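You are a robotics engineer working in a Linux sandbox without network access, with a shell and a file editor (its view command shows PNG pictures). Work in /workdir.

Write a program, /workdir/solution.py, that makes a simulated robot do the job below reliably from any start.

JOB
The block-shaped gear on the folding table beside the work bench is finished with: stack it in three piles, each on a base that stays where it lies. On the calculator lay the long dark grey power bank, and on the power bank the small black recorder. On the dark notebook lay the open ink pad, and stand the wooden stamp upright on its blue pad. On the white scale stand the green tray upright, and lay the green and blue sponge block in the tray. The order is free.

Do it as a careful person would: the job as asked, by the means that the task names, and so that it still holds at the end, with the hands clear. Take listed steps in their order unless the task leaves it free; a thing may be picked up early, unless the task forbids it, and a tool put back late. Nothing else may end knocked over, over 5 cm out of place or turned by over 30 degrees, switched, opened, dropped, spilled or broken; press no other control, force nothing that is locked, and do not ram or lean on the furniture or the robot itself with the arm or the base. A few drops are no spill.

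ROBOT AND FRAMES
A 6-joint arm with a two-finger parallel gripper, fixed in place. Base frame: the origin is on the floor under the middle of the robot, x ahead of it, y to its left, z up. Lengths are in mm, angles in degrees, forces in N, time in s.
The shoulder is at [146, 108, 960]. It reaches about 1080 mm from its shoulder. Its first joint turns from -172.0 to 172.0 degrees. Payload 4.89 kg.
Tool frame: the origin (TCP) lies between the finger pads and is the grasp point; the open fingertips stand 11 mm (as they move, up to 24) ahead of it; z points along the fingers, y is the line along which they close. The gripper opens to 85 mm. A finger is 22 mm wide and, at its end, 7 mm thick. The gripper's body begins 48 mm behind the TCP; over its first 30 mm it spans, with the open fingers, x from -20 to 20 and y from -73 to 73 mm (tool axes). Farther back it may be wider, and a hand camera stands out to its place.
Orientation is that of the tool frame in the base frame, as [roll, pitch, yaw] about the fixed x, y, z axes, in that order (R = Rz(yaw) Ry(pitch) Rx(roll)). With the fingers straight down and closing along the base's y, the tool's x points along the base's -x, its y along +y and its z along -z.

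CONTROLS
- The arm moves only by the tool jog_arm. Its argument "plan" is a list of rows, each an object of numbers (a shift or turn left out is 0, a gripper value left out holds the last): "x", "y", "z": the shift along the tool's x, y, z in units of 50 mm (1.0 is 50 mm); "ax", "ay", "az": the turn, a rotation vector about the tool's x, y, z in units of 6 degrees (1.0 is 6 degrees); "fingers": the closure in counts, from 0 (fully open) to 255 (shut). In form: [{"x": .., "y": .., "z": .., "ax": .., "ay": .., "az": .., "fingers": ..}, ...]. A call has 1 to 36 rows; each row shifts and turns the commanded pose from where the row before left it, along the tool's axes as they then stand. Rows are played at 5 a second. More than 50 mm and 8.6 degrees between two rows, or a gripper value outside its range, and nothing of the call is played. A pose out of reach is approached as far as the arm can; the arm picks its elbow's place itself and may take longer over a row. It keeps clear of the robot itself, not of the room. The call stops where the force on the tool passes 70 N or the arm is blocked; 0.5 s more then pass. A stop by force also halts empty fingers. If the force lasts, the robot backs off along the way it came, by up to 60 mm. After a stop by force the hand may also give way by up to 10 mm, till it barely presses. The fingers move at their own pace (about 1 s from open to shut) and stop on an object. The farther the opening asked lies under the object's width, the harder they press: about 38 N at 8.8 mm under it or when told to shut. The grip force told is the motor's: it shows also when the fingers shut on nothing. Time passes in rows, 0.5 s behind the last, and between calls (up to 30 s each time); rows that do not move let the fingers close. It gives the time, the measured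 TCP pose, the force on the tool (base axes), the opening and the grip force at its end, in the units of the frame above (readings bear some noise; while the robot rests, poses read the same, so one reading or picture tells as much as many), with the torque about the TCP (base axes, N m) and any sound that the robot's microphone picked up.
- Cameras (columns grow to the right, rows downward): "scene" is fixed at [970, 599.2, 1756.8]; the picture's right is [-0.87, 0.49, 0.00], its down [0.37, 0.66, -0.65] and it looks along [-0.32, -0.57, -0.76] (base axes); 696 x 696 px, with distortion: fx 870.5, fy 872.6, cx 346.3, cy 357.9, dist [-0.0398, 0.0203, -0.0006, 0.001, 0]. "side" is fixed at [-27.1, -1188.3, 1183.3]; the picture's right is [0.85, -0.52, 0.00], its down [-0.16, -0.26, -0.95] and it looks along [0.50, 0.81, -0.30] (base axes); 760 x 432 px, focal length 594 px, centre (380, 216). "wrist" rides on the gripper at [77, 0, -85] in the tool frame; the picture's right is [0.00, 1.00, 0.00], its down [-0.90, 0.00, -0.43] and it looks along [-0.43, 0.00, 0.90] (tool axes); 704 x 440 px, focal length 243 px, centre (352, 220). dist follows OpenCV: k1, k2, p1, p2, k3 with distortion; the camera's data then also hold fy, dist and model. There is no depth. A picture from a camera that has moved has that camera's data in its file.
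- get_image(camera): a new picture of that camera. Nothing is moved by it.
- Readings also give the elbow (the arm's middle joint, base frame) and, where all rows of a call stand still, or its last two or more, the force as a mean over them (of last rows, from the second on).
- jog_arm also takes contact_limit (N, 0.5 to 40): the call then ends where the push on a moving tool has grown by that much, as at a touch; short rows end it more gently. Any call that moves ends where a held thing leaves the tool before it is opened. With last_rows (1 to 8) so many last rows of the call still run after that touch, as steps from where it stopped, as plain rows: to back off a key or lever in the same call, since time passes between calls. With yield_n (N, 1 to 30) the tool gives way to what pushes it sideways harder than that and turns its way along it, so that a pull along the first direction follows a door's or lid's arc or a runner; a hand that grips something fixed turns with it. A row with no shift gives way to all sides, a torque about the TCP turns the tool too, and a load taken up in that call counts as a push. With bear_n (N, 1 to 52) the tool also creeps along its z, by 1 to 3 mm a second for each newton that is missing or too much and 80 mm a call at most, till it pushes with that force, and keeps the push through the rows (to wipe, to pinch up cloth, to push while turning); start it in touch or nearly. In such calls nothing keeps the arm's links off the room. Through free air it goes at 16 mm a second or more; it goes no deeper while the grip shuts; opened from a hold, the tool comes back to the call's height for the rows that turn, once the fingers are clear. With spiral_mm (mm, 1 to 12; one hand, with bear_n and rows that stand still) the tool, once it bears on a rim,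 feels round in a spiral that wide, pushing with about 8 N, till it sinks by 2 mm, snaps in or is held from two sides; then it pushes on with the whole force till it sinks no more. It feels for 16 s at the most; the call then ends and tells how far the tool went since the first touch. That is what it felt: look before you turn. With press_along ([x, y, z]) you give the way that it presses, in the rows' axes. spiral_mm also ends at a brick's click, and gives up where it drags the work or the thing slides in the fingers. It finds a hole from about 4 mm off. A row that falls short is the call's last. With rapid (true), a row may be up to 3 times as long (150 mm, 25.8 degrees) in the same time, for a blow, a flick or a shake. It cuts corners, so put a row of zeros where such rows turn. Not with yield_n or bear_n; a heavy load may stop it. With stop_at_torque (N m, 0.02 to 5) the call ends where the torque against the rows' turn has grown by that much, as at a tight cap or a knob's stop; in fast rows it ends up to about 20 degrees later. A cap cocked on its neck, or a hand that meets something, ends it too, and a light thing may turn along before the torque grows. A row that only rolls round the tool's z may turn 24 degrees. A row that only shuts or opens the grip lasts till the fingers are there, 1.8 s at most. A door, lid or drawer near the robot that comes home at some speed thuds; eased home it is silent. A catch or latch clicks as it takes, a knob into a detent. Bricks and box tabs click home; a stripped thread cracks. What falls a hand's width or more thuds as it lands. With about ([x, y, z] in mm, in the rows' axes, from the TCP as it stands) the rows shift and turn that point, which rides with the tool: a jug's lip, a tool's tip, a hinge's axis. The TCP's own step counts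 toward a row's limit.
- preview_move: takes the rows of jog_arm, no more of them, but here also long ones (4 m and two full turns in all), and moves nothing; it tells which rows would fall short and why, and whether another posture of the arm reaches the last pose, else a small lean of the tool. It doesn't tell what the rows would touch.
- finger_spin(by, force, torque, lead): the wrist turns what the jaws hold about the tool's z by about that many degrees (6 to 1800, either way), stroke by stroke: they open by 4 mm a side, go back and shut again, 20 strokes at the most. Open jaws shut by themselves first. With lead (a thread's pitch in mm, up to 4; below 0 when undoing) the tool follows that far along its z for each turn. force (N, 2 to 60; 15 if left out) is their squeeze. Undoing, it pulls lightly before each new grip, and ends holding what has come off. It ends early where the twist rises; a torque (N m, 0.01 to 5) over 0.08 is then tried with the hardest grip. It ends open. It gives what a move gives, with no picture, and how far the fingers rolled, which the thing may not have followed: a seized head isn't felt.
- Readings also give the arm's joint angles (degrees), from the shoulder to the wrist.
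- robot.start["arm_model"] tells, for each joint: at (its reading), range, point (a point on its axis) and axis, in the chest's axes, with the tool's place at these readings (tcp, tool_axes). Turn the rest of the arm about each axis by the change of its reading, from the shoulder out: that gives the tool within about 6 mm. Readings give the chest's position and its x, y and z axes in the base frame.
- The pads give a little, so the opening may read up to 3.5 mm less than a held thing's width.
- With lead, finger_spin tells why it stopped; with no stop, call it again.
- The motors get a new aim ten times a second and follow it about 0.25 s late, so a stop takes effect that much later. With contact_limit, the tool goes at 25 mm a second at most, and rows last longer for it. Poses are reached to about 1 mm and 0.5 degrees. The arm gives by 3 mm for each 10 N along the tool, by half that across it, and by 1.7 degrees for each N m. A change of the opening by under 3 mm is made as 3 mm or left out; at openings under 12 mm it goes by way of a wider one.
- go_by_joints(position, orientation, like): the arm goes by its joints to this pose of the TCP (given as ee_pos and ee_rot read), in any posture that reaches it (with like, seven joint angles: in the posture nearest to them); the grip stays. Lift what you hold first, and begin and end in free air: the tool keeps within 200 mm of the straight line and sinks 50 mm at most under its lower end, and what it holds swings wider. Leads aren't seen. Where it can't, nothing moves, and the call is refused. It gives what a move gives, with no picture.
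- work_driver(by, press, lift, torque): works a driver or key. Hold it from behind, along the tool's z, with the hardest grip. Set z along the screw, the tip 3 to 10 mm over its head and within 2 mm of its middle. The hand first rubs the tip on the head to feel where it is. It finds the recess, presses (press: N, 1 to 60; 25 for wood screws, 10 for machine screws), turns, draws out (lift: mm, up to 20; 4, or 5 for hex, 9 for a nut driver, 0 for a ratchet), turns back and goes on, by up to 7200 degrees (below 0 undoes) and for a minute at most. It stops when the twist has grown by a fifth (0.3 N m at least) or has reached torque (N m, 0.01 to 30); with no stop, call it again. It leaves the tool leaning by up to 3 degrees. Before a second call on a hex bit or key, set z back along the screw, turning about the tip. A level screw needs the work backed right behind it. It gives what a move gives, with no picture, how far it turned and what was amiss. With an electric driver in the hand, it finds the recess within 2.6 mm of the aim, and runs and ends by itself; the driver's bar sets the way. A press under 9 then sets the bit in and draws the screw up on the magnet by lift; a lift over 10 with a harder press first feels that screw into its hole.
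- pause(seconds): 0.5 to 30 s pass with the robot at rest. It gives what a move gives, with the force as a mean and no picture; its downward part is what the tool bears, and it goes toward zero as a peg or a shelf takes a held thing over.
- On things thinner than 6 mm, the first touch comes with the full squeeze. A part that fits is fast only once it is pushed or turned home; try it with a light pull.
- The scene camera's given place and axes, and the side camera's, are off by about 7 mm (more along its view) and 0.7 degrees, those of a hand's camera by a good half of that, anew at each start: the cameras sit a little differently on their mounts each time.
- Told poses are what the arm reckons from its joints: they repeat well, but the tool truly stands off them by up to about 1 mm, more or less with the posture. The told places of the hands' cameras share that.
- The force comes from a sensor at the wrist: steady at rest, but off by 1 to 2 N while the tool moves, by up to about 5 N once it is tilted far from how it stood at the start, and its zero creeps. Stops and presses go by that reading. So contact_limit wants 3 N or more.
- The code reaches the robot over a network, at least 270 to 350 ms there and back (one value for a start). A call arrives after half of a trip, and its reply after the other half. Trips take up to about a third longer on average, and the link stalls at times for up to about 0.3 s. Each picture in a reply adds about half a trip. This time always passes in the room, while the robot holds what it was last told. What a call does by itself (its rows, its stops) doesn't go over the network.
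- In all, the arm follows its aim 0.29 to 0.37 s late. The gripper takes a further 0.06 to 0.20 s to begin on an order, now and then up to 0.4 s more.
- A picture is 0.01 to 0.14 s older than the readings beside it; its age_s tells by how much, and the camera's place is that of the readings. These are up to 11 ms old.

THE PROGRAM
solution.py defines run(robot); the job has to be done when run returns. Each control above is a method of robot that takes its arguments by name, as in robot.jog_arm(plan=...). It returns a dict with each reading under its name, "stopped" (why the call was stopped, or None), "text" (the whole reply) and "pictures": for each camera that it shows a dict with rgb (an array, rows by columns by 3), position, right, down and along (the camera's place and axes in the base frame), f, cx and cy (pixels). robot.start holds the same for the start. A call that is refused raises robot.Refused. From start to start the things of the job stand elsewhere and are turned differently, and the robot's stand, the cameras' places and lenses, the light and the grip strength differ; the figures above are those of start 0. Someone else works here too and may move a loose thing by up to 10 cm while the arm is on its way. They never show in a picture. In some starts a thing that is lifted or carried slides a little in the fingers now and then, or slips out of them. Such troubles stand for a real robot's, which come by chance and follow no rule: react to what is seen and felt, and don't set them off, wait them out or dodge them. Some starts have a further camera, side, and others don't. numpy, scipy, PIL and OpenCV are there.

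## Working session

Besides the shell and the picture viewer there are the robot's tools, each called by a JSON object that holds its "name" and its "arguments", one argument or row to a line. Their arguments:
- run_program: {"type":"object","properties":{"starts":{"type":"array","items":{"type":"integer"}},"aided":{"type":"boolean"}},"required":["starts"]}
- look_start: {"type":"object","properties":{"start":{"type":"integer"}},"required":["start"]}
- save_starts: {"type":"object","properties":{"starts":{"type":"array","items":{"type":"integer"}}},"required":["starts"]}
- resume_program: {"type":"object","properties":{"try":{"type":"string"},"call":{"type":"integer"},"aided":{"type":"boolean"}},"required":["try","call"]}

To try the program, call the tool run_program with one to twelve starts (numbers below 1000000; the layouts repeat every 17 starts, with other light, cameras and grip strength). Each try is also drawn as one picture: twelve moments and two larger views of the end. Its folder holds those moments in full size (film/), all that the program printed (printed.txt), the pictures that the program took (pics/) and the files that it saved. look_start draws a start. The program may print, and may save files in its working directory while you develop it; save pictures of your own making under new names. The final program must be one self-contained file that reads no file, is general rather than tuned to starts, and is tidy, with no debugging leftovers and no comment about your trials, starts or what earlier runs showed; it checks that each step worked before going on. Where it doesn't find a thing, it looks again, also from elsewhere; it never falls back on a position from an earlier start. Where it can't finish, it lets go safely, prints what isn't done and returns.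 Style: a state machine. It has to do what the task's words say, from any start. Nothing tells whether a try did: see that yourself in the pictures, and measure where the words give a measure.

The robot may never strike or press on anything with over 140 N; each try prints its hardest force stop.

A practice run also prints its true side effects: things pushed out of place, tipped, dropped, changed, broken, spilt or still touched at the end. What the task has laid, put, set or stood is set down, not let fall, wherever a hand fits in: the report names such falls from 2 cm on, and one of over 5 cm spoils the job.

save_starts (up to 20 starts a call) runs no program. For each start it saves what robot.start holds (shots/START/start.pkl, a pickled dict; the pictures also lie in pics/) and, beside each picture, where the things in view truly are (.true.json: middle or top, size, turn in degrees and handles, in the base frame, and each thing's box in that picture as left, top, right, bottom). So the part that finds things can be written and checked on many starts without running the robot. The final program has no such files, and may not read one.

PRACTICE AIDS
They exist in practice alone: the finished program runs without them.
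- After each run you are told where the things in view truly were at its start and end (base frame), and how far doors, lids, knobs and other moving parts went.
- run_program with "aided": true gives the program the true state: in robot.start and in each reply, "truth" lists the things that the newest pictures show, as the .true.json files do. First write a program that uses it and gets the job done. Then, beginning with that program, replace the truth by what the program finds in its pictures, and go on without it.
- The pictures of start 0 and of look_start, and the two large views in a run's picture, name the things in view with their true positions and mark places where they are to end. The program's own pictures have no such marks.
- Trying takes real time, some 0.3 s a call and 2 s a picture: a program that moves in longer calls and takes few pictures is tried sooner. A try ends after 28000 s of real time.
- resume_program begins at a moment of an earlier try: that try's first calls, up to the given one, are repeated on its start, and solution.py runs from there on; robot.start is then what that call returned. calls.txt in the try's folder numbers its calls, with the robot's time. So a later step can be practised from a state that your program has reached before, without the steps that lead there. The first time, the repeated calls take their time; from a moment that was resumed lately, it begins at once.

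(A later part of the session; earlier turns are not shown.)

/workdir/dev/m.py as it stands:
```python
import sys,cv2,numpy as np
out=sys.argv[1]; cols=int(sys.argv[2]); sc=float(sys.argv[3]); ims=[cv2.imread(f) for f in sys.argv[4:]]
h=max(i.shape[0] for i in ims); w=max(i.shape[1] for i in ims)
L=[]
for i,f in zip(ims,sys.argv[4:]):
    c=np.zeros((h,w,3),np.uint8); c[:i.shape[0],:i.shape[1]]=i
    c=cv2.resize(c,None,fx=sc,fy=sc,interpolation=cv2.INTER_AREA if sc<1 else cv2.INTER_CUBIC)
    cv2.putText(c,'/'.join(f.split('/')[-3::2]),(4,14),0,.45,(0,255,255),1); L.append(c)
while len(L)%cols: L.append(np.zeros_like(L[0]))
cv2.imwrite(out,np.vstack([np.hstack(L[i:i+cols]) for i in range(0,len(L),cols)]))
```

{"name": "run_program", "arguments": {
  "starts": [1024,1025,1026,1027,1028,1029,1030,1031,1032,1033,1034,1035],
  "aided": false
}}

```text
start 1024: the program ran to its end; ended at 345 s after 163 calls; force stops 0; side effects: none; picture: runs/033_start1024/film.png
truly, at the start (base frame, mm): power bank middle [511.0, -55.0, 714.0], turned -161.0 degrees; calculator middle [655.0, -120.0, 710.0], turned -12.0 degrees; small recorder middle [530.0, -220.0, 715.0], turned 173.0 degrees; ink pad middle [606.0, -542.0, 708.0], turned -131.0 degrees; notebook middle [904.0, 67.0, 706.0], turned 3.0 degrees; rubber stamp middle [487.0, 214.0, 734.0], turned -21.0 degrees; ink pad top [578.0, -518.0, 714.0], turned -131.0 degrees; green parts tray middle [700.0, -300.0, 717.0], turned -90.0 degrees; kitchen scale pan top [700.0, 138.0, 718.0], turned 0.0 degrees; sponge middle [547.0, -348.0, 716.0]; pass tray top [700.0, -300.0, 704.0], turned -90.0 degrees; kitchen scale middle [700.0, 120.0, 709.0], turned 0.0 degrees; kitchen scale tare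 button middle [755.0, 34.0, 719.0], slid to -0.0 (shut 0.0, open 2.0); power bank key middle [507.0, -119.0, 728.0], slid to -0.0 (shut 0.0, open 2.0)
truly, at the end (base frame, mm): power bank middle [657.0, -121.0, 730.0], turned 168.0 degrees; calculator middle [655.0, -120.0, 710.0], turned -12.0 degrees; small recorder middle [659.0, -112.0, 760.0], turned 169.0 degrees; ink pad middle [894.0, 81.0, 721.0], turned -177.0 degrees; notebook middle [904.0, 67.0, 706.0], turned 3.0 degrees; rubber stamp middle [889.0, 120.0, 761.0], turned 2.0 degrees; ink pad top [892.0, 116.0, 727.0], turned -177.0 degrees; green parts tray middle [702.0, 138.0, 735.0], turned -90.0 degrees; kitchen scale pan top [700.0, 138.0, 718.0], turned 0.0 degrees; sponge middle [702.0, 136.0, 738.0]; pass tray top [702.0, 138.0, 722.0], turned -90.0 degrees; kitchen scale tare button middle [755.0, 34.0, 719.0], slid to -0.0 (shut 0.0, open 2.0); desk fan vanes middle [896.0, -256.0, 965.0], turned to -0.0 degrees (shut 0.0, open 180.0); desk fan middle [889.0, -215.0, 899.0], turned 10.0 degrees; kitchen scale middle [700.0, 120.0, 709.0], turned 0.0 degrees; power bank key middle [620.0, -174.0, 741.0], slid to -0.0 (shut 0.0, open 2.0)
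truly, parts that move: kitchen scale tare button slides from 0 (shut) to 2 (open) mm: -0 at the start, -0 to -0 on the way, -0 at the end; power bank key slides from 0 (shut) to 2 (open) mm: -0 at the start, -0 to -0 on the way, -0 at the end; desk fan vanes turns from 0 (shut) to 180 (open) degrees: -0 at the start, -0 to -0 on the way, -0 at the end; desk fan speed dial turns from 0 (shut) to 120 (open) degrees: 0 at the start, 0 to 0 on the way, 0 at the end
The tray slipped from the fingers.
The tray is not yet in its place on the scale; trying again.
All three piles are stacked.

start 1025: the program ran to its end; ended at 295 s after 142 calls; force stops 0; side effects: none; picture: runs/033_start1025/film.png
truly, at the start (base frame, mm): power bank middle [538.0, 1.0, 714.0], turned -17.0 degrees; calculator middle [690.0, -100.0, 710.0], turned 0.0 degrees; small recorder middle [524.0, -176.0, 715.0], turned -99.0 degrees; ink pad middle [627.0, -611.0, 708.0], turned -88.0 degrees; notebook middle [918.0, 125.0, 706.0], turned -177.0 degrees; rubber stamp middle [501.0, 203.0, 734.0], turned 83.0 degrees; ink pad top [591.0, -612.0, 714.0], turned -88.0 degrees; green parts tray middle [700.0, -300.0, 717.0], turned -90.0 degrees; kitchen scale pan top [700.0, 138.0, 718.0], turned 0.0 degrees; sponge middle [600.0, -458.0, 716.0]; pass tray top [700.0, -300.0, 704.0], turned -90.0 degrees
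truly, at the end (base frame, mm): power bank middle [689.0, -100.0, 730.0], turned 180.0 degrees; calculator middle [690.0, -100.0, 710.0], turned 0.0 degrees; small recorder middle [690.0, -87.0, 760.0], turned -180.0 degrees; ink pad middle [917.0, 125.0, 721.0], turned -86.0 degrees; notebook middle [918.0, 125.0, 706.0], turned -177.0 degrees; rubber stamp middle [883.0, 122.0, 761.0], turned 92.0 degrees; ink pad top [881.0, 122.0, 727.0], turned -86.0 degrees; green parts tray middle [700.0, 139.0, 735.0], turned -90.0 degrees; kitchen scale pan top [700.0, 138.0, 718.0], turned 0.0 degrees; sponge middle [700.0, 139.0, 738.0]; pass tray top [700.0, 139.0, 722.0], turned -90.0 degrees; kitchen scale tare button middle [755.0, 34.0, 719.0], slid to -0.0 (shut 0.0, open 2.0); desk fan vanes middle [896.0, -256.0, 965.0], turned to -0.0 degrees (shut 0.0, open 180.0); desk fan middle [889.0, -215.0, 899.0], turned 10.0 degrees; kitchen scale middle [700.0, 120.0, 709.0], turned 0.0 degrees; power bank key middle [663.0, -160.0, 741.0], slid to -0.0 (shut 0.0, open 2.0)
truly, parts that move: desk fan vanes turns from 0 (shut) to 180 (open) degrees: -0 at the start, -0 to -0 on the way, -0 at the end; desk fan speed dial turns from 0 (shut) to 120 (open) degrees: 0 at the start, 0 to 0 on the way, 0 at the end; power bank key slides from 0 (shut) to 2 (open) mm: -0 at the start, -0 to -0 on the way, -0 at the end; kitchen scale tare button slides from 0 (shut) to 2 (open) mm: -0 at the start, -0 to -0 on the way, -0 at the end
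All three piles are stacked.

start 1026: the program ran to its end; ended at 305 s after 141 calls; force stops 0; side effects: none; picture: runs/033_start1026/film.png
truly, at the start (base frame, mm): power bank middle [574.0, -20.0, 714.0], turned 19.0 degrees; calculator middle [740.0, -100.0, 710.0], turned 0.0 degrees; small recorder middle [605.0, -204.0, 715.0], turned -64.0 degrees; ink pad middle [675.0, -517.0, 708.0], turned -20.0 degrees; notebook middle [950.0, 100.0, 706.0], turned -90.0 degrees; rubber stamp middle [565.0, 202.0, 734.0], turned 59.0 degrees; ink pad top [663.0, -551.0, 714.0], turned -20.0 degrees; green parts tray middle [750.0, -300.0, 717.0], turned -90.0 degrees; kitchen scale pan top [750.0, 138.0, 718.0], turned 0.0 degrees; sponge middle [625.0, -353.0, 716.0]; pass tray top [750.0, -300.0, 704.0], turned -90.0 degrees; power bank key middle [579.0, 44.0, 728.0], slid to -0.0 (shut 0.0, open 2.0)
truly, at the end (base frame, mm): power bank middle [741.0, -99.0, 730.0], turned 0.0 degrees; calculator middle [740.0, -100.0, 710.0], turned 0.0 degrees; small recorder middle [741.0, -114.0, 758.0], turned 0.0 degrees; ink pad middle [952.0, 97.0, 721.0], turned -90.0 degrees; notebook middle [950.0, 100.0, 706.0], turned -90.0 degrees; rubber stamp middle [914.0, 94.0, 761.0], turned 89.0 degrees; ink pad top [916.0, 97.0, 727.0], turned -90.0 degrees; green parts tray middle [750.0, 138.0, 735.0], turned -90.0 degrees; kitchen scale pan top [750.0, 138.0, 718.0], turned 0.0 degrees; sponge middle [750.0, 138.0, 738.0]; pass tray top [750.0, 138.0, 722.0], turned -90.0 degrees; power bank key middle [766.0, -41.0, 748.0], slid to -0.0 (shut 0.0, open 2.0); kitchen scale tare button middle [805.0, 34.0, 719.0], slid to -0.0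 (shut 0.0, open 2.0); desk fan vanes middle [946.0, -256.0, 965.0], turned to -0.0 degrees (shut 0.0, open 180.0); desk fan middle [939.0, -215.0, 899.0], turned 10.0 degrees; kitchen scale middle [750.0, 120.0, 709.0], turned 0.0 degrees
truly, parts that move: power bank key slides from 0 (shut) to 2 (open) mm: -0 at the start, -0 to -0 on the way, -0 at the end; desk fan vanes turns from 0 (shut) to 180 (open) degrees: -0 at the start, -0 to -0 on the way, -0 at the end; desk fan speed dial turns from 0 (shut) to 120 (open) degrees: 0 at the start, 0 to 0 on the way, 0 at the end; kitchen scale tare button slides from 0 (shut) to 2 (open) mm: -0 at the start, -0 to -0 on the way, -0 at the end
All three piles are stacked.

start 1027: the program ran to its end; ended at 282 s after 132 calls; force stops 0; side effects: none; picture: runs/033_start1027/film.png
truly, at the start (base frame, mm): power bank middle [571.0, -23.0, 714.0], turned 14.0 degrees; calculator middle [740.0, -100.0, 710.0], turned 0.0 degrees; small recorder middle [600.0, -180.0, 715.0], turned -90.0 degrees; ink pad middle [686.0, -487.0, 708.0], turned 174.0 degrees; notebook middle [958.0, 106.0, 706.0], turned -91.0 degrees; rubber stamp middle [529.0, 178.0, 734.0], turned -118.0 degrees; ink pad top [690.0, -451.0, 714.0], turned 174.0 degrees; green parts tray middle [750.0, -300.0, 717.0], turned -90.0 degrees; kitchen scale pan top [750.0, 138.0, 718.0], turned 0.0 degrees; sponge middle [635.0, -283.0, 716.0]; pass tray top [750.0, -300.0, 704.0], turned -90.0 degrees; power bank key middle [581.0, 40.0, 728.0], slid to -0.0 (shut 0.0, open 2.0); kitchen scale middle [750.0, 120.0, 709.0], turned 0.0 degrees
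truly, at the end (base frame, mm): power bank middle [741.0, -103.0, 730.0], turned 0.0 degrees; calculator middle [740.0, -100.0, 710.0], turned 0.0 degrees; small recorder middle [742.0, -117.0, 758.0], turned -180.0 degrees; ink pad middle [958.0, 103.0, 721.0], turned -90.0 degrees; notebook middle [958.0, 106.0, 706.0], turned -91.0 degrees; rubber stamp middle [922.0, 104.0, 761.0], turned -91.0 degrees; ink pad top [922.0, 103.0, 727.0], turned -90.0 degrees; green parts tray middle [753.0, 137.0, 735.0], turned -90.0 degrees; kitchen scale pan top [750.0, 138.0, 718.0], turned 0.0 degrees; sponge middle [753.0, 137.0, 738.0]; pass tray top [753.0, 137.0, 722.0], turned -90.0 degrees; power bank key middle [766.0, -45.0, 748.0], slid to -0.0 (shut 0.0, open 2.0); kitchen scale tare button middle [805.0, 34.0, 719.0], slid to -0.0 (shut 0.0, open 2.0); desk fan vanes middle [946.0, -256.0, 965.0], turned to -0.0 degrees (shut 0.0, open 180.0); desk fan middle [939.0, -215.0, 899.0], turned 10.0 degrees; kitchen scale middle [750.0, 120.0, 709.0], turned 0.0 degrees
truly, parts that move: power bank key slides from 0 (shut) to 2 (open) mm: -0 at the start, -0 to -0 on the way, -0 at the end; desk fan vanes turns from 0 (shut) to 180 (open) degrees: -0 at the start, -0 to -0 on the way, -0 at the end; desk fan speed dial turns from 0 (shut) to 120 (open) degrees: 0 at the start, 0 to 0 on the way, 0 at the end; kitchen scale tare button slides from 0 (shut) to 2 (open) mm: -0 at the start, -0 to -0 on the way, -0 at the end
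All three piles are stacked.

start 1028: the program ran to its end; ended at 360 s after 176 calls; force stops 0; side effects: none; picture: runs/033_start1028/film.png
truly, at the start (base frame, mm): power bank middle [590.0, -60.0, 714.0], turned 0.0 degrees; calculator middle [740.0, -150.0, 710.0], turned 0.0 degrees; small recorder middle [638.0, -271.0, 715.0], turned 4.0 degrees; ink pad middle [621.0, -574.0, 708.0], turned 107.0 degrees; notebook middle [942.0, 105.0, 706.0], turned -175.0 degrees; rubber stamp middle [555.0, 144.0, 734.0], turned -177.0 degrees; ink pad top [656.0, -564.0, 714.0], turned 107.0 degrees; green parts tray middle [750.0, -350.0, 717.0], turned -90.0 degrees; kitchen scale pan top [750.0, 88.0, 718.0], turned 0.0 degrees; sponge middle [604.0, -400.0, 716.0]; pass tray top [750.0, -350.0, 704.0], turned -90.0 degrees; power bank key middle [615.0, -1.0, 728.0], slid to -0.0 (shut 0.0, open 2.0); kitchen scale middle [750.0, 70.0, 709.0], turned 0.0 degrees; kitchen scale tare button middle [805.0, -16.0, 719.0], slid to -0.0 (shut 0.0, open 2.0)
truly, at the end (base frame, mm): power bank middle [742.0, -151.0, 730.0], turned 0.0 degrees; calculator middle [740.0, -150.0, 710.0], turned 0.0 degrees; small recorder middle [741.0, -163.0, 758.0], turned 1.0 degrees; ink pad middle [939.0, 103.0, 721.0], turned -175.0 degrees; notebook middle [942.0, 105.0, 706.0], turned -175.0 degrees; rubber stamp middle [935.0, 139.0, 761.0], turned -174.0 degrees; ink pad top [935.0, 139.0, 727.0], turned -175.0 degrees; green parts tray middle [750.0, 86.0, 735.0], turned -90.0 degrees; kitchen scale pan top [750.0, 88.0, 718.0], turned 0.0 degrees; sponge middle [748.0, 91.0, 738.0]; pass tray top [750.0, 86.0, 722.0], turned -90.0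 degrees; power bank key middle [767.0, -92.0, 748.0], slid to -0.0 (shut 0.0, open 2.0); kitchen scale tare button middle [805.0, -16.0, 719.0], slid to -0.0 (shut 0.0, open 2.0); kitchen scale middle [750.0, 70.0, 709.0], turned 0.0 degrees; desk fan vanes middle [946.0, -306.0, 965.0], turned to -0.0 degrees (shut 0.0, open 180.0); desk fan middle [939.0, -265.0, 899.0], turned 10.0 degrees
truly, parts that move: power bank key slides from 0 (shut) to 2 (open) mm: -0 at the start, -0 to -0 on the way, -0 at the end; kitchen scale tare button slides from 0 (shut) to 2 (open) mm: -0 at the start, -0 to -0 on the way, -0 at the end; desk fan vanes turns from 0 (shut) to 180 (open) degrees: -0 at the start, -0 to -0 on the way, -0 at the end; desk fan speed dial turns from 0 (shut) to 120 (open) degrees: 0 at the start, 0 to 0 on the way, 0 at the end
The ink pad slipped from the fingers.
The ink pad is not yet in its place on the notebook; trying again.
The ink pad slipped from the fingers.
The ink pad is not yet in its place on the notebook; trying again.
All three piles are stacked.

start 1029: the program ran to its end; ended at 308 s after 138 calls; force stops 0; side effects: none; picture: runs/033_start1029/film.png
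truly, at the start (base frame, mm): power bank middle [540.0, -60.0, 714.0], turned 0.0 degrees; calculator middle [690.0, -150.0, 710.0], turned 0.0 degrees; small recorder middle [540.0, -210.0, 715.0], turned 141.0 degrees; ink pad middle [589.0, -572.0, 708.0], turned 58.0 degrees; notebook middle [900.0, 50.0, 706.0], turned -90.0 degrees; rubber stamp middle [479.0, 150.0, 734.0], turned -78.0 degrees; ink pad top [620.0, -591.0, 714.0], turned 58.0 degrees; green parts tray middle [700.0, -350.0, 717.0], turned -90.0 degrees; kitchen scale pan top [700.0, 88.0, 718.0], turned 0.0 degrees; sponge middle [550.0, -328.0, 716.0]; pass tray top [700.0, -350.0, 704.0], turned -90.0 degrees; power bank key middle [565.0, -1.0, 728.0], slid to -0.0 (shut 0.0, open 2.0); kitchen scale middle [700.0, 70.0, 709.0], turned 0.0 degrees; kitchen scale tare button middle [755.0, -16.0, 719.0], slid to -0.0 (shut 0.0, open 2.0)
truly, at the end (base frame, mm): power bank middle [690.0, -151.0, 730.0], turned 0.0 degrees; calculator middle [690.0, -150.0, 710.0], turned 0.0 degrees; small recorder middle [690.0, -166.0, 758.0], turned -180.0 degrees; ink pad middle [901.0, 46.0, 721.0], turned 180.0 degrees; notebook middle [900.0, 50.0, 706.0], turned -90.0 degrees; rubber stamp middle [903.0, 83.0, 761.0], turned 2.0 degrees; ink pad top [901.0, 82.0, 727.0], turned 180.0 degrees; green parts tray middle [702.0, 87.0, 735.0], turned -90.0 degrees; kitchen scale pan top [700.0, 88.0, 718.0], turned 0.0 degrees; sponge middle [702.0, 85.0, 738.0]; pass tray top [702.0, 87.0, 722.0], turned -90.0 degrees; power bank key middle [715.0, -93.0, 748.0], slid to -0.0 (shut 0.0, open 2.0); kitchen scale tare button middle [755.0, -16.0, 719.0], slid to -0.0 (shut 0.0, open 2.0); desk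 fan vanes middle [896.0, -306.0, 965.0], turned to -0.0 degrees (shut 0.0, open 180.0); desk fan middle [889.0, -265.0, 899.0], turned 10.0 degrees; kitchen scale middle [700.0, 70.0, 709.0], turned 0.0 degrees
truly, parts that move: power bank key slides from 0 (shut) to 2 (open) mm: -0 at the start, -0 to -0 on the way, -0 at the end; kitchen scale tare button slides from 0 (shut) to 2 (open) mm: -0 at the start, -0 to -0 on the way, -0 at the end; desk fan vanes turns from 0 (shut) to 180 (open) degrees: -0 at the start, -0 to -0 on the way, -0 at the end; desk fan speed dial turns from 0 (shut) to 120 (open) degrees: 0 at the start, 0 to 0 on the way, 0 at the end
All three piles are stacked.

start 1030: the program ran to its end; ended at 282 s after 139 calls; force stops 0; side effects: none; picture: runs/033_start1030/film.png
truly, at the start (base frame, mm): power bank middle [540.0, -10.0, 714.0], turned 0.0 degrees; calculator middle [657.0, -138.0, 710.0], turned 176.0 degrees; small recorder middle [537.0, -202.0, 715.0], turned 154.0 degrees; ink pad middle [626.0, -593.0, 708.0], turned -92.0 degrees; notebook middle [910.0, 179.0, 706.0], turned 0.0 degrees; rubber stamp middle [483.0, 220.0, 734.0], turned 85.0 degrees; ink pad top [590.0, -592.0, 714.0], turned -92.0 degrees; green parts tray middle [700.0, -300.0, 717.0], turned -90.0 degrees; kitchen scale pan top [700.0, 138.0, 718.0], turned 0.0 degrees; sponge middle [585.0, -326.0, 716.0]; pass tray top [700.0, -300.0, 704.0], turned -90.0 degrees; power bank key middle [565.0, 49.0, 728.0], slid to -0.0 (shut 0.0, open 2.0); kitchen scale middle [700.0, 120.0, 709.0], turned 0.0 degrees; kitchen scale tare button middle [755.0, 34.0, 719.0], slid to -0.0 (shut 0.0, open 2.0); desk fan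 middle [889.0, -215.0, 899.0], turned 10.0 degrees; desk fan vanes middle [896.0, -256.0, 965.0], turned to -0.0 degrees (shut 0.0, open 180.0)
truly, at the end (base frame, mm): power bank middle [657.0, -138.0, 730.0], turned -3.0 degrees; calculator middle [657.0, -138.0, 710.0], turned 176.0 degrees; small recorder middle [657.0, -148.0, 760.0], turned 177.0 degrees; ink pad middle [913.0, 180.0, 721.0], turned 1.0 degrees; notebook middle [910.0, 179.0, 706.0], turned 0.0 degrees; rubber stamp middle [914.0, 145.0, 761.0], turned 1.0 degrees; ink pad top [913.0, 144.0, 727.0], turned 1.0 degrees; green parts tray middle [700.0, 138.0, 735.0], turned -90.0 degrees; kitchen scale pan top [700.0, 138.0, 718.0], turned 0.0 degrees; sponge middle [700.0, 139.0, 738.0]; pass tray top [700.0, 138.0, 722.0], turned -90.0 degrees; kitchen scale tare button middle [755.0, 34.0, 719.0], slid to -0.0 (shut 0.0, open 2.0); power bank key middle [685.0, -79.0, 741.0], slid to -0.0 (shut 0.0, open 2.0); desk fan vanes middle [896.0, -256.0, 965.0], turned to -0.0 degrees (shut 0.0, open 180.0); desk fan middle [889.0, -215.0, 899.0], turned 10.0 degrees; kitchen scale middle [700.0, 120.0, 709.0], turned 0.0 degrees
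truly, parts that move: power bank key slides from 0 (shut) to 2 (open) mm: -0 at the start, -0 to -0 on the way, -0 at the end; kitchen scale tare button slides from 0 (shut) to 2 (open) mm: -0 at the start, -0 to -0 on the way, -0 at the end; desk fan vanes turns from 0 (shut) to 180 (open) degrees: -0 at the start, -0 to -0 on the way, -0 at the end; desk fan speed dial turns from 0 (shut) to 120 (open) degrees: 0 at the start, 0 to 0 on the way, 0 at the end
All three piles are stacked.

start 1031: the program ran to its end; ended at 340 s after 156 calls; force stops 0; side effects: none; picture: runs/033_start1031/film.png
truly, at the start (base frame, mm): power bank middle [657.0, 23.0, 714.0], turned 3.0 degrees; calculator middle [790.0, -50.0, 710.0], turned 0.0 degrees; small recorder middle [625.0, -129.0, 715.0], turned 178.0 degrees; ink pad middle [718.0, -518.0, 708.0], turned -2.0 degrees; notebook middle [1000.0, 150.0, 706.0], turned -90.0 degrees; rubber stamp middle [627.0, 250.0, 734.0], turned 92.0 degrees; ink pad top [716.0, -554.0, 714.0], turned -2.0 degrees; green parts tray middle [800.0, -250.0, 717.0], turned -90.0 degrees; kitchen scale pan top [800.0, 188.0, 718.0], turned 0.0 degrees; sponge middle [648.0, -319.0, 716.0]; pass tray top [800.0, -250.0, 704.0], turned -90.0 degrees; power bank key middle [679.0, 83.0, 728.0], slid to -0.0 (shut 0.0, open 2.0); kitchen scale middle [800.0, 170.0, 709.0], turned 0.0 degrees; kitchen scale tare button middle [855.0, 84.0, 719.0], slid to -0.0 (shut 0.0, open 2.0)
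truly, at the end (base frame, mm): power bank middle [791.0, -52.0, 730.0], turned 0.0 degrees; calculator middle [790.0, -50.0, 710.0], turned 0.0 degrees; small recorder middle [792.0, -66.0, 758.0], turned -179.0 degrees; ink pad middle [988.0, 147.0, 721.0], turned -90.0 degrees; notebook middle [1000.0, 150.0, 706.0], turned -90.0 degrees; rubber stamp middle [953.0, 148.0, 761.0], turned 90.0 degrees; ink pad top [952.0, 147.0, 727.0], turned -90.0 degrees; green parts tray middle [801.0, 188.0, 735.0], turned -90.0 degrees; kitchen scale pan top [800.0, 188.0, 718.0], turned 0.0 degrees; sponge middle [801.0, 189.0, 738.0]; pass tray top [801.0, 188.0, 722.0], turned -90.0 degrees; power bank key middle [816.0, 6.0, 748.0], slid to -0.0 (shut 0.0, open 2.0); kitchen scale tare button middle [855.0, 84.0, 719.0], slid to -0.0 (shut 0.0, open 2.0); kitchen scale middle [800.0, 170.0, 709.0], turned 0.0 degrees; desk fan vanes middle [996.0, -206.0, 965.0], turned to -0.0 degrees (shut 0.0, open 180.0); desk fan middle [989.0, -165.0, 899.0], turned 10.0 degrees
truly, parts that move: power bank key slides from 0 (shut) to 2 (open) mm: -0 at the start, -0 to -0 on the way, -0 at the end; kitchen scale tare button slides from 0 (shut) to 2 (open) mm: -0 at the start, -0 to -0 on the way, -0 at the end; desk fan vanes turns from 0 (shut) to 180 (open) degrees: -0 at the start, -0 to -0 on the way, -0 at the end; desk fan speed dial turns from 0 (shut) to 120 (open) degrees: 0 at the start, 0 to 0 on the way, 0 at the end
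The recorder slipped from the fingers.
The recorder is not yet in its place on the power bank; trying again.
All three piles are stacked.

start 1032: the program ran to its end; ended at 313 s after 145 calls; force stops 0; side effects: none; picture: runs/033_start1032/film.png
truly, at the start (base frame, mm): power bank middle [590.0, -10.0, 714.0], turned 0.0 degrees; calculator middle [740.0, -100.0, 710.0], turned 0.0 degrees; small recorder middle [605.0, -213.0, 715.0], turned -60.0 degrees; ink pad middle [667.0, -584.0, 708.0], turned -172.0 degrees; notebook middle [950.0, 100.0, 706.0], turned -90.0 degrees; rubber stamp middle [591.0, 134.0, 734.0], turned 56.0 degrees; ink pad top [662.0, -548.0, 714.0], turned -172.0 degrees; green parts tray middle [750.0, -300.0, 717.0], turned -90.0 degrees; kitchen scale pan top [750.0, 138.0, 718.0], turned 0.0 degrees; sponge middle [605.0, -355.0, 716.0]; pass tray top [750.0, -300.0, 704.0], turned -90.0 degrees; power bank key middle [615.0, 49.0, 728.0], slid to -0.0 (shut 0.0, open 2.0)
truly, at the end (base frame, mm): power bank middle [742.0, -101.0, 730.0], turned 1.0 degrees; calculator middle [740.0, -100.0, 710.0], turned 0.0 degrees; small recorder middle [740.0, -115.0, 758.0], turned -179.0 degrees; ink pad middle [950.0, 98.0, 721.0], turned -90.0 degrees; notebook middle [950.0, 100.0, 706.0], turned -90.0 degrees; rubber stamp middle [914.0, 97.0, 761.0], turned 92.0 degrees; ink pad top [914.0, 98.0, 727.0], turned -90.0 degrees; green parts tray middle [751.0, 137.0, 735.0], turned -90.0 degrees; kitchen scale pan top [750.0, 138.0, 718.0], turned 0.0 degrees; sponge middle [750.0, 132.0, 738.0]; pass tray top [751.0, 137.0, 722.0], turned -90.0 degrees; kitchen scale middle [750.0, 120.0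, 709.0], turned 0.0 degrees; kitchen scale tare button middle [805.0, 34.0, 719.0], slid to -0.0 (shut 0.0, open 2.0); desk fan middle [939.0, -215.0, 899.0], turned 10.0 degrees; desk fan vanes middle [946.0, -256.0, 965.0], turned to -0.0 degrees (shut 0.0, open 180.0); folding table middle [800.0, -251.0, 350.0], turned -84.0 degrees
truly, parts that move: power bank key slides from 0 (shut) to 2 (open) mm: -0 at the start, -0 to -0 on the way, -0 at the end; desk fan vanes turns from 0 (shut) to 180 (open) degrees: -0 at the start, -0 to -0 on the way, -0 at the end; desk fan speed dial turns from 0 (shut) to 120 (open) degrees: 0 at the start, 0 to 0 on the way, 0 at the end; kitchen scale tare button slides from 0 (shut) to 2 (open) mm: -0 at the start, -0 to -0 on the way, -0 at the end
All three piles are stacked.

start 1033: the program ran to its end; ended at 346 s after 157 calls; force stops 0; side effects: none; picture: runs/033_start1033/film.png
truly, at the start (base frame, mm): power bank middle [626.0, 1.0, 714.0], turned -87.0 degrees; calculator middle [790.0, -50.0, 710.0], turned 0.0 degrees; small recorder middle [650.0, -130.0, 715.0], turned -90.0 degrees; ink pad middle [729.0, -489.0, 708.0], turned -88.0 degrees; notebook middle [1000.0, 150.0, 706.0], turned -90.0 degrees; rubber stamp middle [567.0, 225.0, 734.0], turned 130.0 degrees; ink pad top [693.0, -490.0, 714.0], turned -88.0 degrees; green parts tray middle [800.0, -250.0, 717.0], turned -90.0 degrees; kitchen scale pan top [800.0, 188.0, 718.0], turned 0.0 degrees; sponge middle [635.0, -218.0, 716.0]; pass tray top [800.0, -250.0, 704.0], turned -90.0 degrees; power bank key middle [686.0, -20.0, 728.0], slid to -0.0 (shut 0.0, open 2.0); kitchen scale middle [800.0, 170.0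, 709.0], turned 0.0 degrees; kitchen scale tare button middle [855.0, 84.0, 719.0], slid to -0.0 (shut 0.0, open 2.0)
truly, at the end (base frame, mm): power bank middle [790.0, -50.0, 730.0], turned -180.0 degrees; calculator middle [790.0, -50.0, 710.0], turned 0.0 degrees; small recorder middle [791.0, -40.0, 760.0], turned 180.0 degrees; ink pad middle [988.0, 146.0, 721.0], turned -90.0 degrees; notebook middle [1000.0, 150.0, 706.0], turned -90.0 degrees; rubber stamp middle [954.0, 150.0, 761.0], turned 88.0 degrees; ink pad top [952.0, 146.0, 727.0], turned -90.0 degrees; green parts tray middle [801.0, 189.0, 735.0], turned -90.0 degrees; kitchen scale pan top [800.0, 188.0, 718.0], turned 0.0 degrees; sponge middle [801.0, 189.0, 738.0]; pass tray top [801.0, 189.0, 722.0], turned -90.0 degrees; kitchen scale tare button middle [855.0, 84.0, 719.0], slid to -0.0 (shut 0.0, open 2.0); kitchen scale middle [800.0, 170.0, 709.0], turned 0.0 degrees; power bank key middle [765.0, -110.0, 741.0], slid to -0.0 (shut 0.0, open 2.0); desk fan middle [989.0, -165.0, 899.0], turned 10.0 degrees; desk fan vanes middle [996.0, -206.0, 965.0], turned to -0.0 degrees (shut 0.0, open 180.0)
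truly, parts that move: power bank key slides from 0 (shut) to 2 (open) mm: -0 at the start, -0 to -0 on the way, -0 at the end; kitchen scale tare button slides from 0 (shut) to 2 (open) mm: -0 at the start, -0 to -0 on the way, -0 at the end; desk fan vanes turns from 0 (shut) to 180 (open) degrees: -0 at the start, -0 to -0 on the way, -0 at the end; desk fan speed dial turns from 0 (shut) to 120 (open) degrees: 0 at the start, 0 to 0 on the way, 0 at the end
The ink pad slipped from the fingers.
The ink pad is not yet in its place on the notebook; trying again.
All three piles are stacked.

start 1034: the program ran to its end; ended at 275 s after 129 calls; force stops 0; side effects: none; picture: runs/033_start1034/film.png
truly, at the start (base frame, mm): power bank middle [590.0, -60.0, 714.0], turned 0.0 degrees; calculator middle [740.0, -150.0, 710.0], turned 0.0 degrees; small recorder middle [574.0, -220.0, 715.0], turned -92.0 degrees; ink pad middle [628.0, -532.0, 708.0], turned -169.0 degrees; notebook middle [950.0, 50.0, 706.0], turned -90.0 degrees; rubber stamp middle [529.0, 97.0, 734.0], turned 166.0 degrees; ink pad top [621.0, -496.0, 714.0], turned -169.0 degrees; green parts tray middle [750.0, -350.0, 717.0], turned -90.0 degrees; kitchen scale pan top [750.0, 88.0, 718.0], turned 0.0 degrees; sponge middle [589.0, -331.0, 716.0]; pass tray top [750.0, -350.0, 704.0], turned -90.0 degrees; power bank key middle [615.0, -1.0, 728.0], slid to -0.0 (shut 0.0, open 2.0); kitchen scale middle [750.0, 70.0, 709.0], turned 0.0 degrees; kitchen scale tare button middle [805.0, -16.0, 719.0], slid to -0.0 (shut 0.0, open 2.0)
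truly, at the end (base frame, mm): power bank middle [742.0, -151.0, 730.0], turned 0.0 degrees; calculator middle [740.0, -150.0, 710.0], turned 0.0 degrees; small recorder middle [741.0, -164.0, 758.0], turned -180.0 degrees; ink pad middle [949.0, 49.0, 721.0], turned -90.0 degrees; notebook middle [950.0, 50.0, 706.0], turned -90.0 degrees; rubber stamp middle [914.0, 49.0, 761.0], turned 91.0 degrees; ink pad top [913.0, 49.0, 727.0], turned -90.0 degrees; green parts tray middle [751.0, 90.0, 735.0], turned -90.0 degrees; kitchen scale pan top [750.0, 88.0, 718.0], turned 0.0 degrees; sponge middle [750.0, 95.0, 738.0]; pass tray top [751.0, 90.0, 722.0], turned -90.0 degrees; power bank key middle [767.0, -93.0, 748.0], slid to -0.0 (shut 0.0, open 2.0); kitchen scale tare button middle [805.0, -16.0, 719.0], slid to -0.0 (shut 0.0, open 2.0); desk fan vanes middle [946.0, -306.0, 965.0], turned to -0.0 degrees (shut 0.0, open 180.0); desk fan middle [939.0, -265.0, 899.0], turned 10.0 degrees; kitchen scale middle [750.0, 70.0, 709.0], turned 0.0 degrees
truly, parts that move: power bank key slides from 0 (shut) to 2 (open) mm: -0 at the start, -0 to -0 on the way, -0 at the end; kitchen scale tare button slides from 0 (shut) to 2 (open) mm: -0 at the start, -0 to -0 on the way, -0 at the end; desk fan vanes turns from 0 (shut) to 180 (open) degrees: -0 at the start, -0 to -0 on the way, -0 at the end; desk fan speed dial turns from 0 (shut) to 120 (open) degrees: 0 at the start, 0 to 0 on the way, 0 at the end
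All three piles are stacked.

start 1035: the program ran to its end; ended at 293 s after 135 calls; force stops 0; side effects: none; picture: runs/033_start1035/film.png
truly, at the start (base frame, mm): power bank middle [590.0, 40.0, 714.0], turned 0.0 degrees; calculator middle [740.0, -50.0, 710.0], turned 0.0 degrees; small recorder middle [623.0, -128.0, 715.0], turned -2.0 degrees; ink pad middle [696.0, -473.0, 708.0], turned 178.0 degrees; notebook middle [959.0, 116.0, 706.0], turned -162.0 degrees; rubber stamp middle [510.0, 255.0, 734.0], turned -159.0 degrees; ink pad top [697.0, -437.0, 714.0], turned 178.0 degrees; green parts tray middle [750.0, -250.0, 717.0], turned -90.0 degrees; kitchen scale pan top [750.0, 188.0, 718.0], turned 0.0 degrees; sponge middle [642.0, -260.0, 716.0]; pass tray top [750.0, -250.0, 704.0], turned -90.0 degrees
truly, at the end (base frame, mm): power bank middle [740.0, -52.0, 730.0], turned -1.0 degrees; calculator middle [740.0, -50.0, 710.0], turned 0.0 degrees; small recorder middle [740.0, -64.0, 758.0], turned 0.0 degrees; ink pad middle [936.0, 137.0, 721.0], turned -162.0 degrees; notebook middle [959.0, 116.0, 706.0], turned -162.0 degrees; rubber stamp middle [924.0, 169.0, 761.0], turned -164.0 degrees; ink pad top [925.0, 171.0, 727.0], turned -162.0 degrees; green parts tray middle [750.0, 187.0, 735.0], turned -90.0 degrees; kitchen scale pan top [750.0, 188.0, 718.0], turned 0.0 degrees; sponge middle [750.0, 187.0, 738.0]; pass tray top [750.0, 187.0, 722.0], turned -90.0 degrees; power bank key middle [766.0, 6.0, 748.0], slid to -0.0 (shut 0.0, open 2.0); kitchen scale tare button middle [805.0, 84.0, 719.0], slid to -0.0 (shut 0.0, open 2.0); desk fan vanes middle [946.0, -206.0, 965.0], turned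 to -0.0 degrees (shut 0.0, open 180.0); desk fan middle [939.0, -165.0, 899.0], turned 10.0 degrees; kitchen scale middle [750.0, 170.0, 709.0], turned 0.0 degrees
truly, parts that move: desk fan vanes turns from 0 (shut) to 180 (open) degrees: -0 at the start, -0 to -0 on the way, -0 at the end; desk fan speed dial turns from 0 (shut) to 120 (open) degrees: 0 at the start, 0 to 0 on the way, 0 at the end; power bank key slides from 0 (shut) to 2 (open) mm: -0 at the start, -0 to -0 on the way, -0 at the end; kitchen scale tare button slides from 0 (shut) to 2 (open) mm: -0 at the start, -0 to -0 on the way, -0 at the end
All three piles are stacked.
```

```bash
cd /workdir; cmp solution.py dev/final_033.py && echo "solution.py == final_033"; ls runs/033_start1028 runs/033_start1028/film; for s in $(seq 1024 1035); do echo "== $s: $(tr '\n' ' ' < runs/033_start$s/printed.txt)"; done
```

```text
solution.py == final_033
runs/033_start1028:
calls.txt
film
film.png
pics
printed.txt
solution.py

runs/033_start1028/film:
00_0s.png
01_31s.png
02_54s.png
03_78s.png
04_99s.png
05_120s.png
06_151s.png
07_180s.png
08_214s.png
09_273s.png
10_320s.png
11_360s.png
== 1024: The tray slipped from the fingers. The tray is not yet in its place on the scale; trying again. All three piles are stacked. 
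== 1025: All three piles are stacked. 
== 1026: All three piles are stacked. 
== 1027: All three piles are stacked. 
== 1028: The ink pad slipped from the fingers. The ink pad is not yet in its place on the notebook; trying again. The ink pad slipped from the fingers. The ink pad is not yet in its place on the notebook; trying again. All three piles are stacked. 
== 1029: All three piles are stacked. 
== 1030: All three piles are stacked. 
== 1031: The recorder slipped from the fingers. The recorder is not yet in its place on the power bank; trying again. All three piles are stacked. 
== 1032: All three piles are stacked. 
== 1033: The ink pad slipped from the fingers. The ink pad is not yet in its place on the notebook; trying again. All three piles are stacked. 
== 1034: All three piles are stacked. 
== 1035: All three piles are stacked. 
```

View /workdir/runs/033_start1028/film.png

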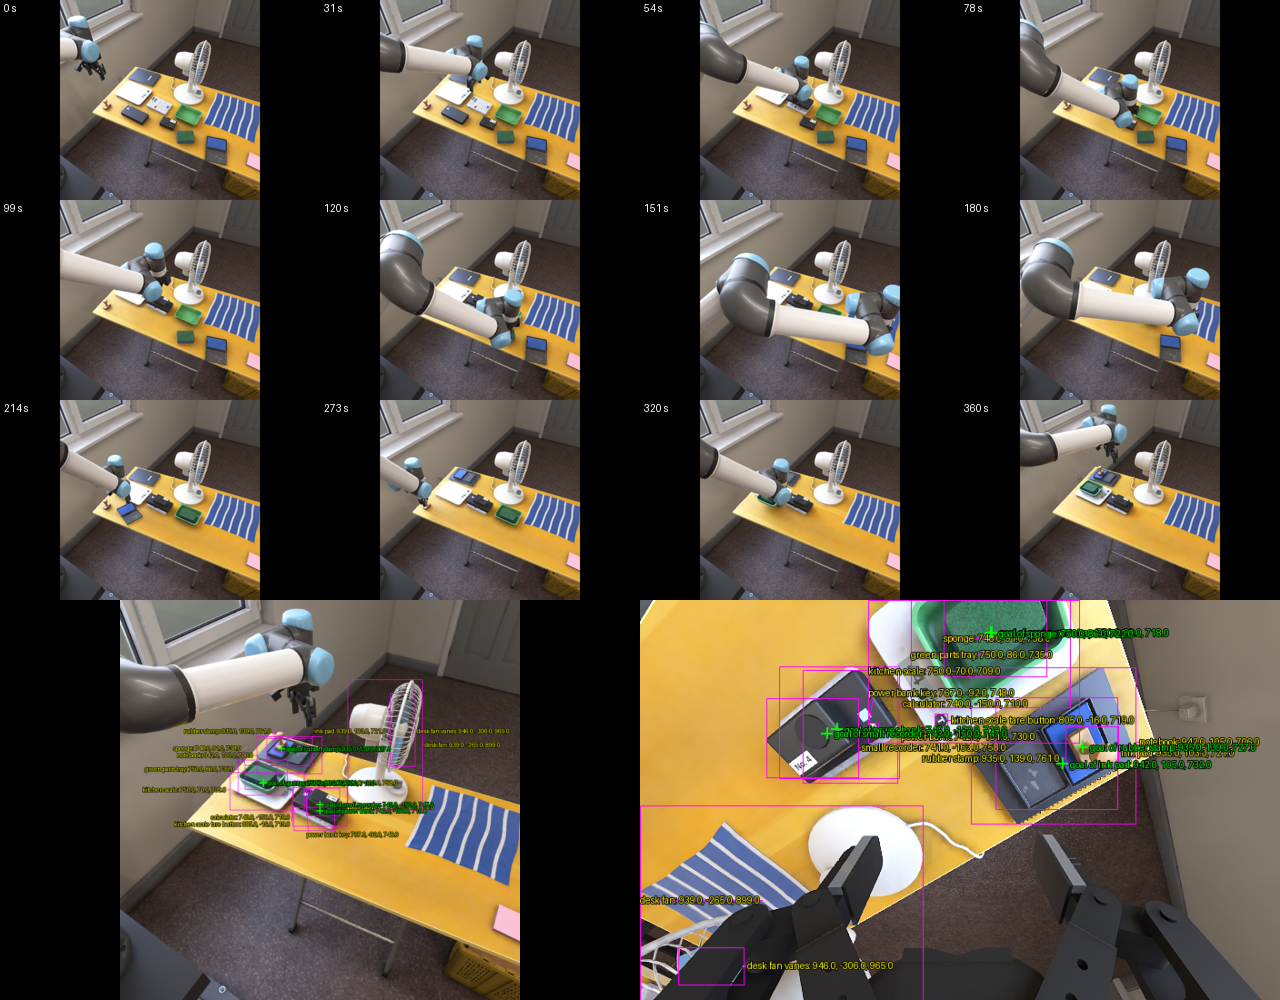

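```bash
cd /workdir; for s in 1024 1031 1033 1035; do ls runs/033_start$s/pics/*wrist.png | tail -1; done; python dev/m.py /tmp/ends.png 2 1 $(for s in 1024 1031 1033 1035; do ls runs/033_start$s/pics/*wrist.png | tail -1; done)
```

```text
runs/033_start1024/pics/197_wrist.png
runs/033_start1031/pics/188_wrist.png
runs/033_start1033/pics/190_wrist.png
runs/033_start1035/pics/168_wrist.png
```

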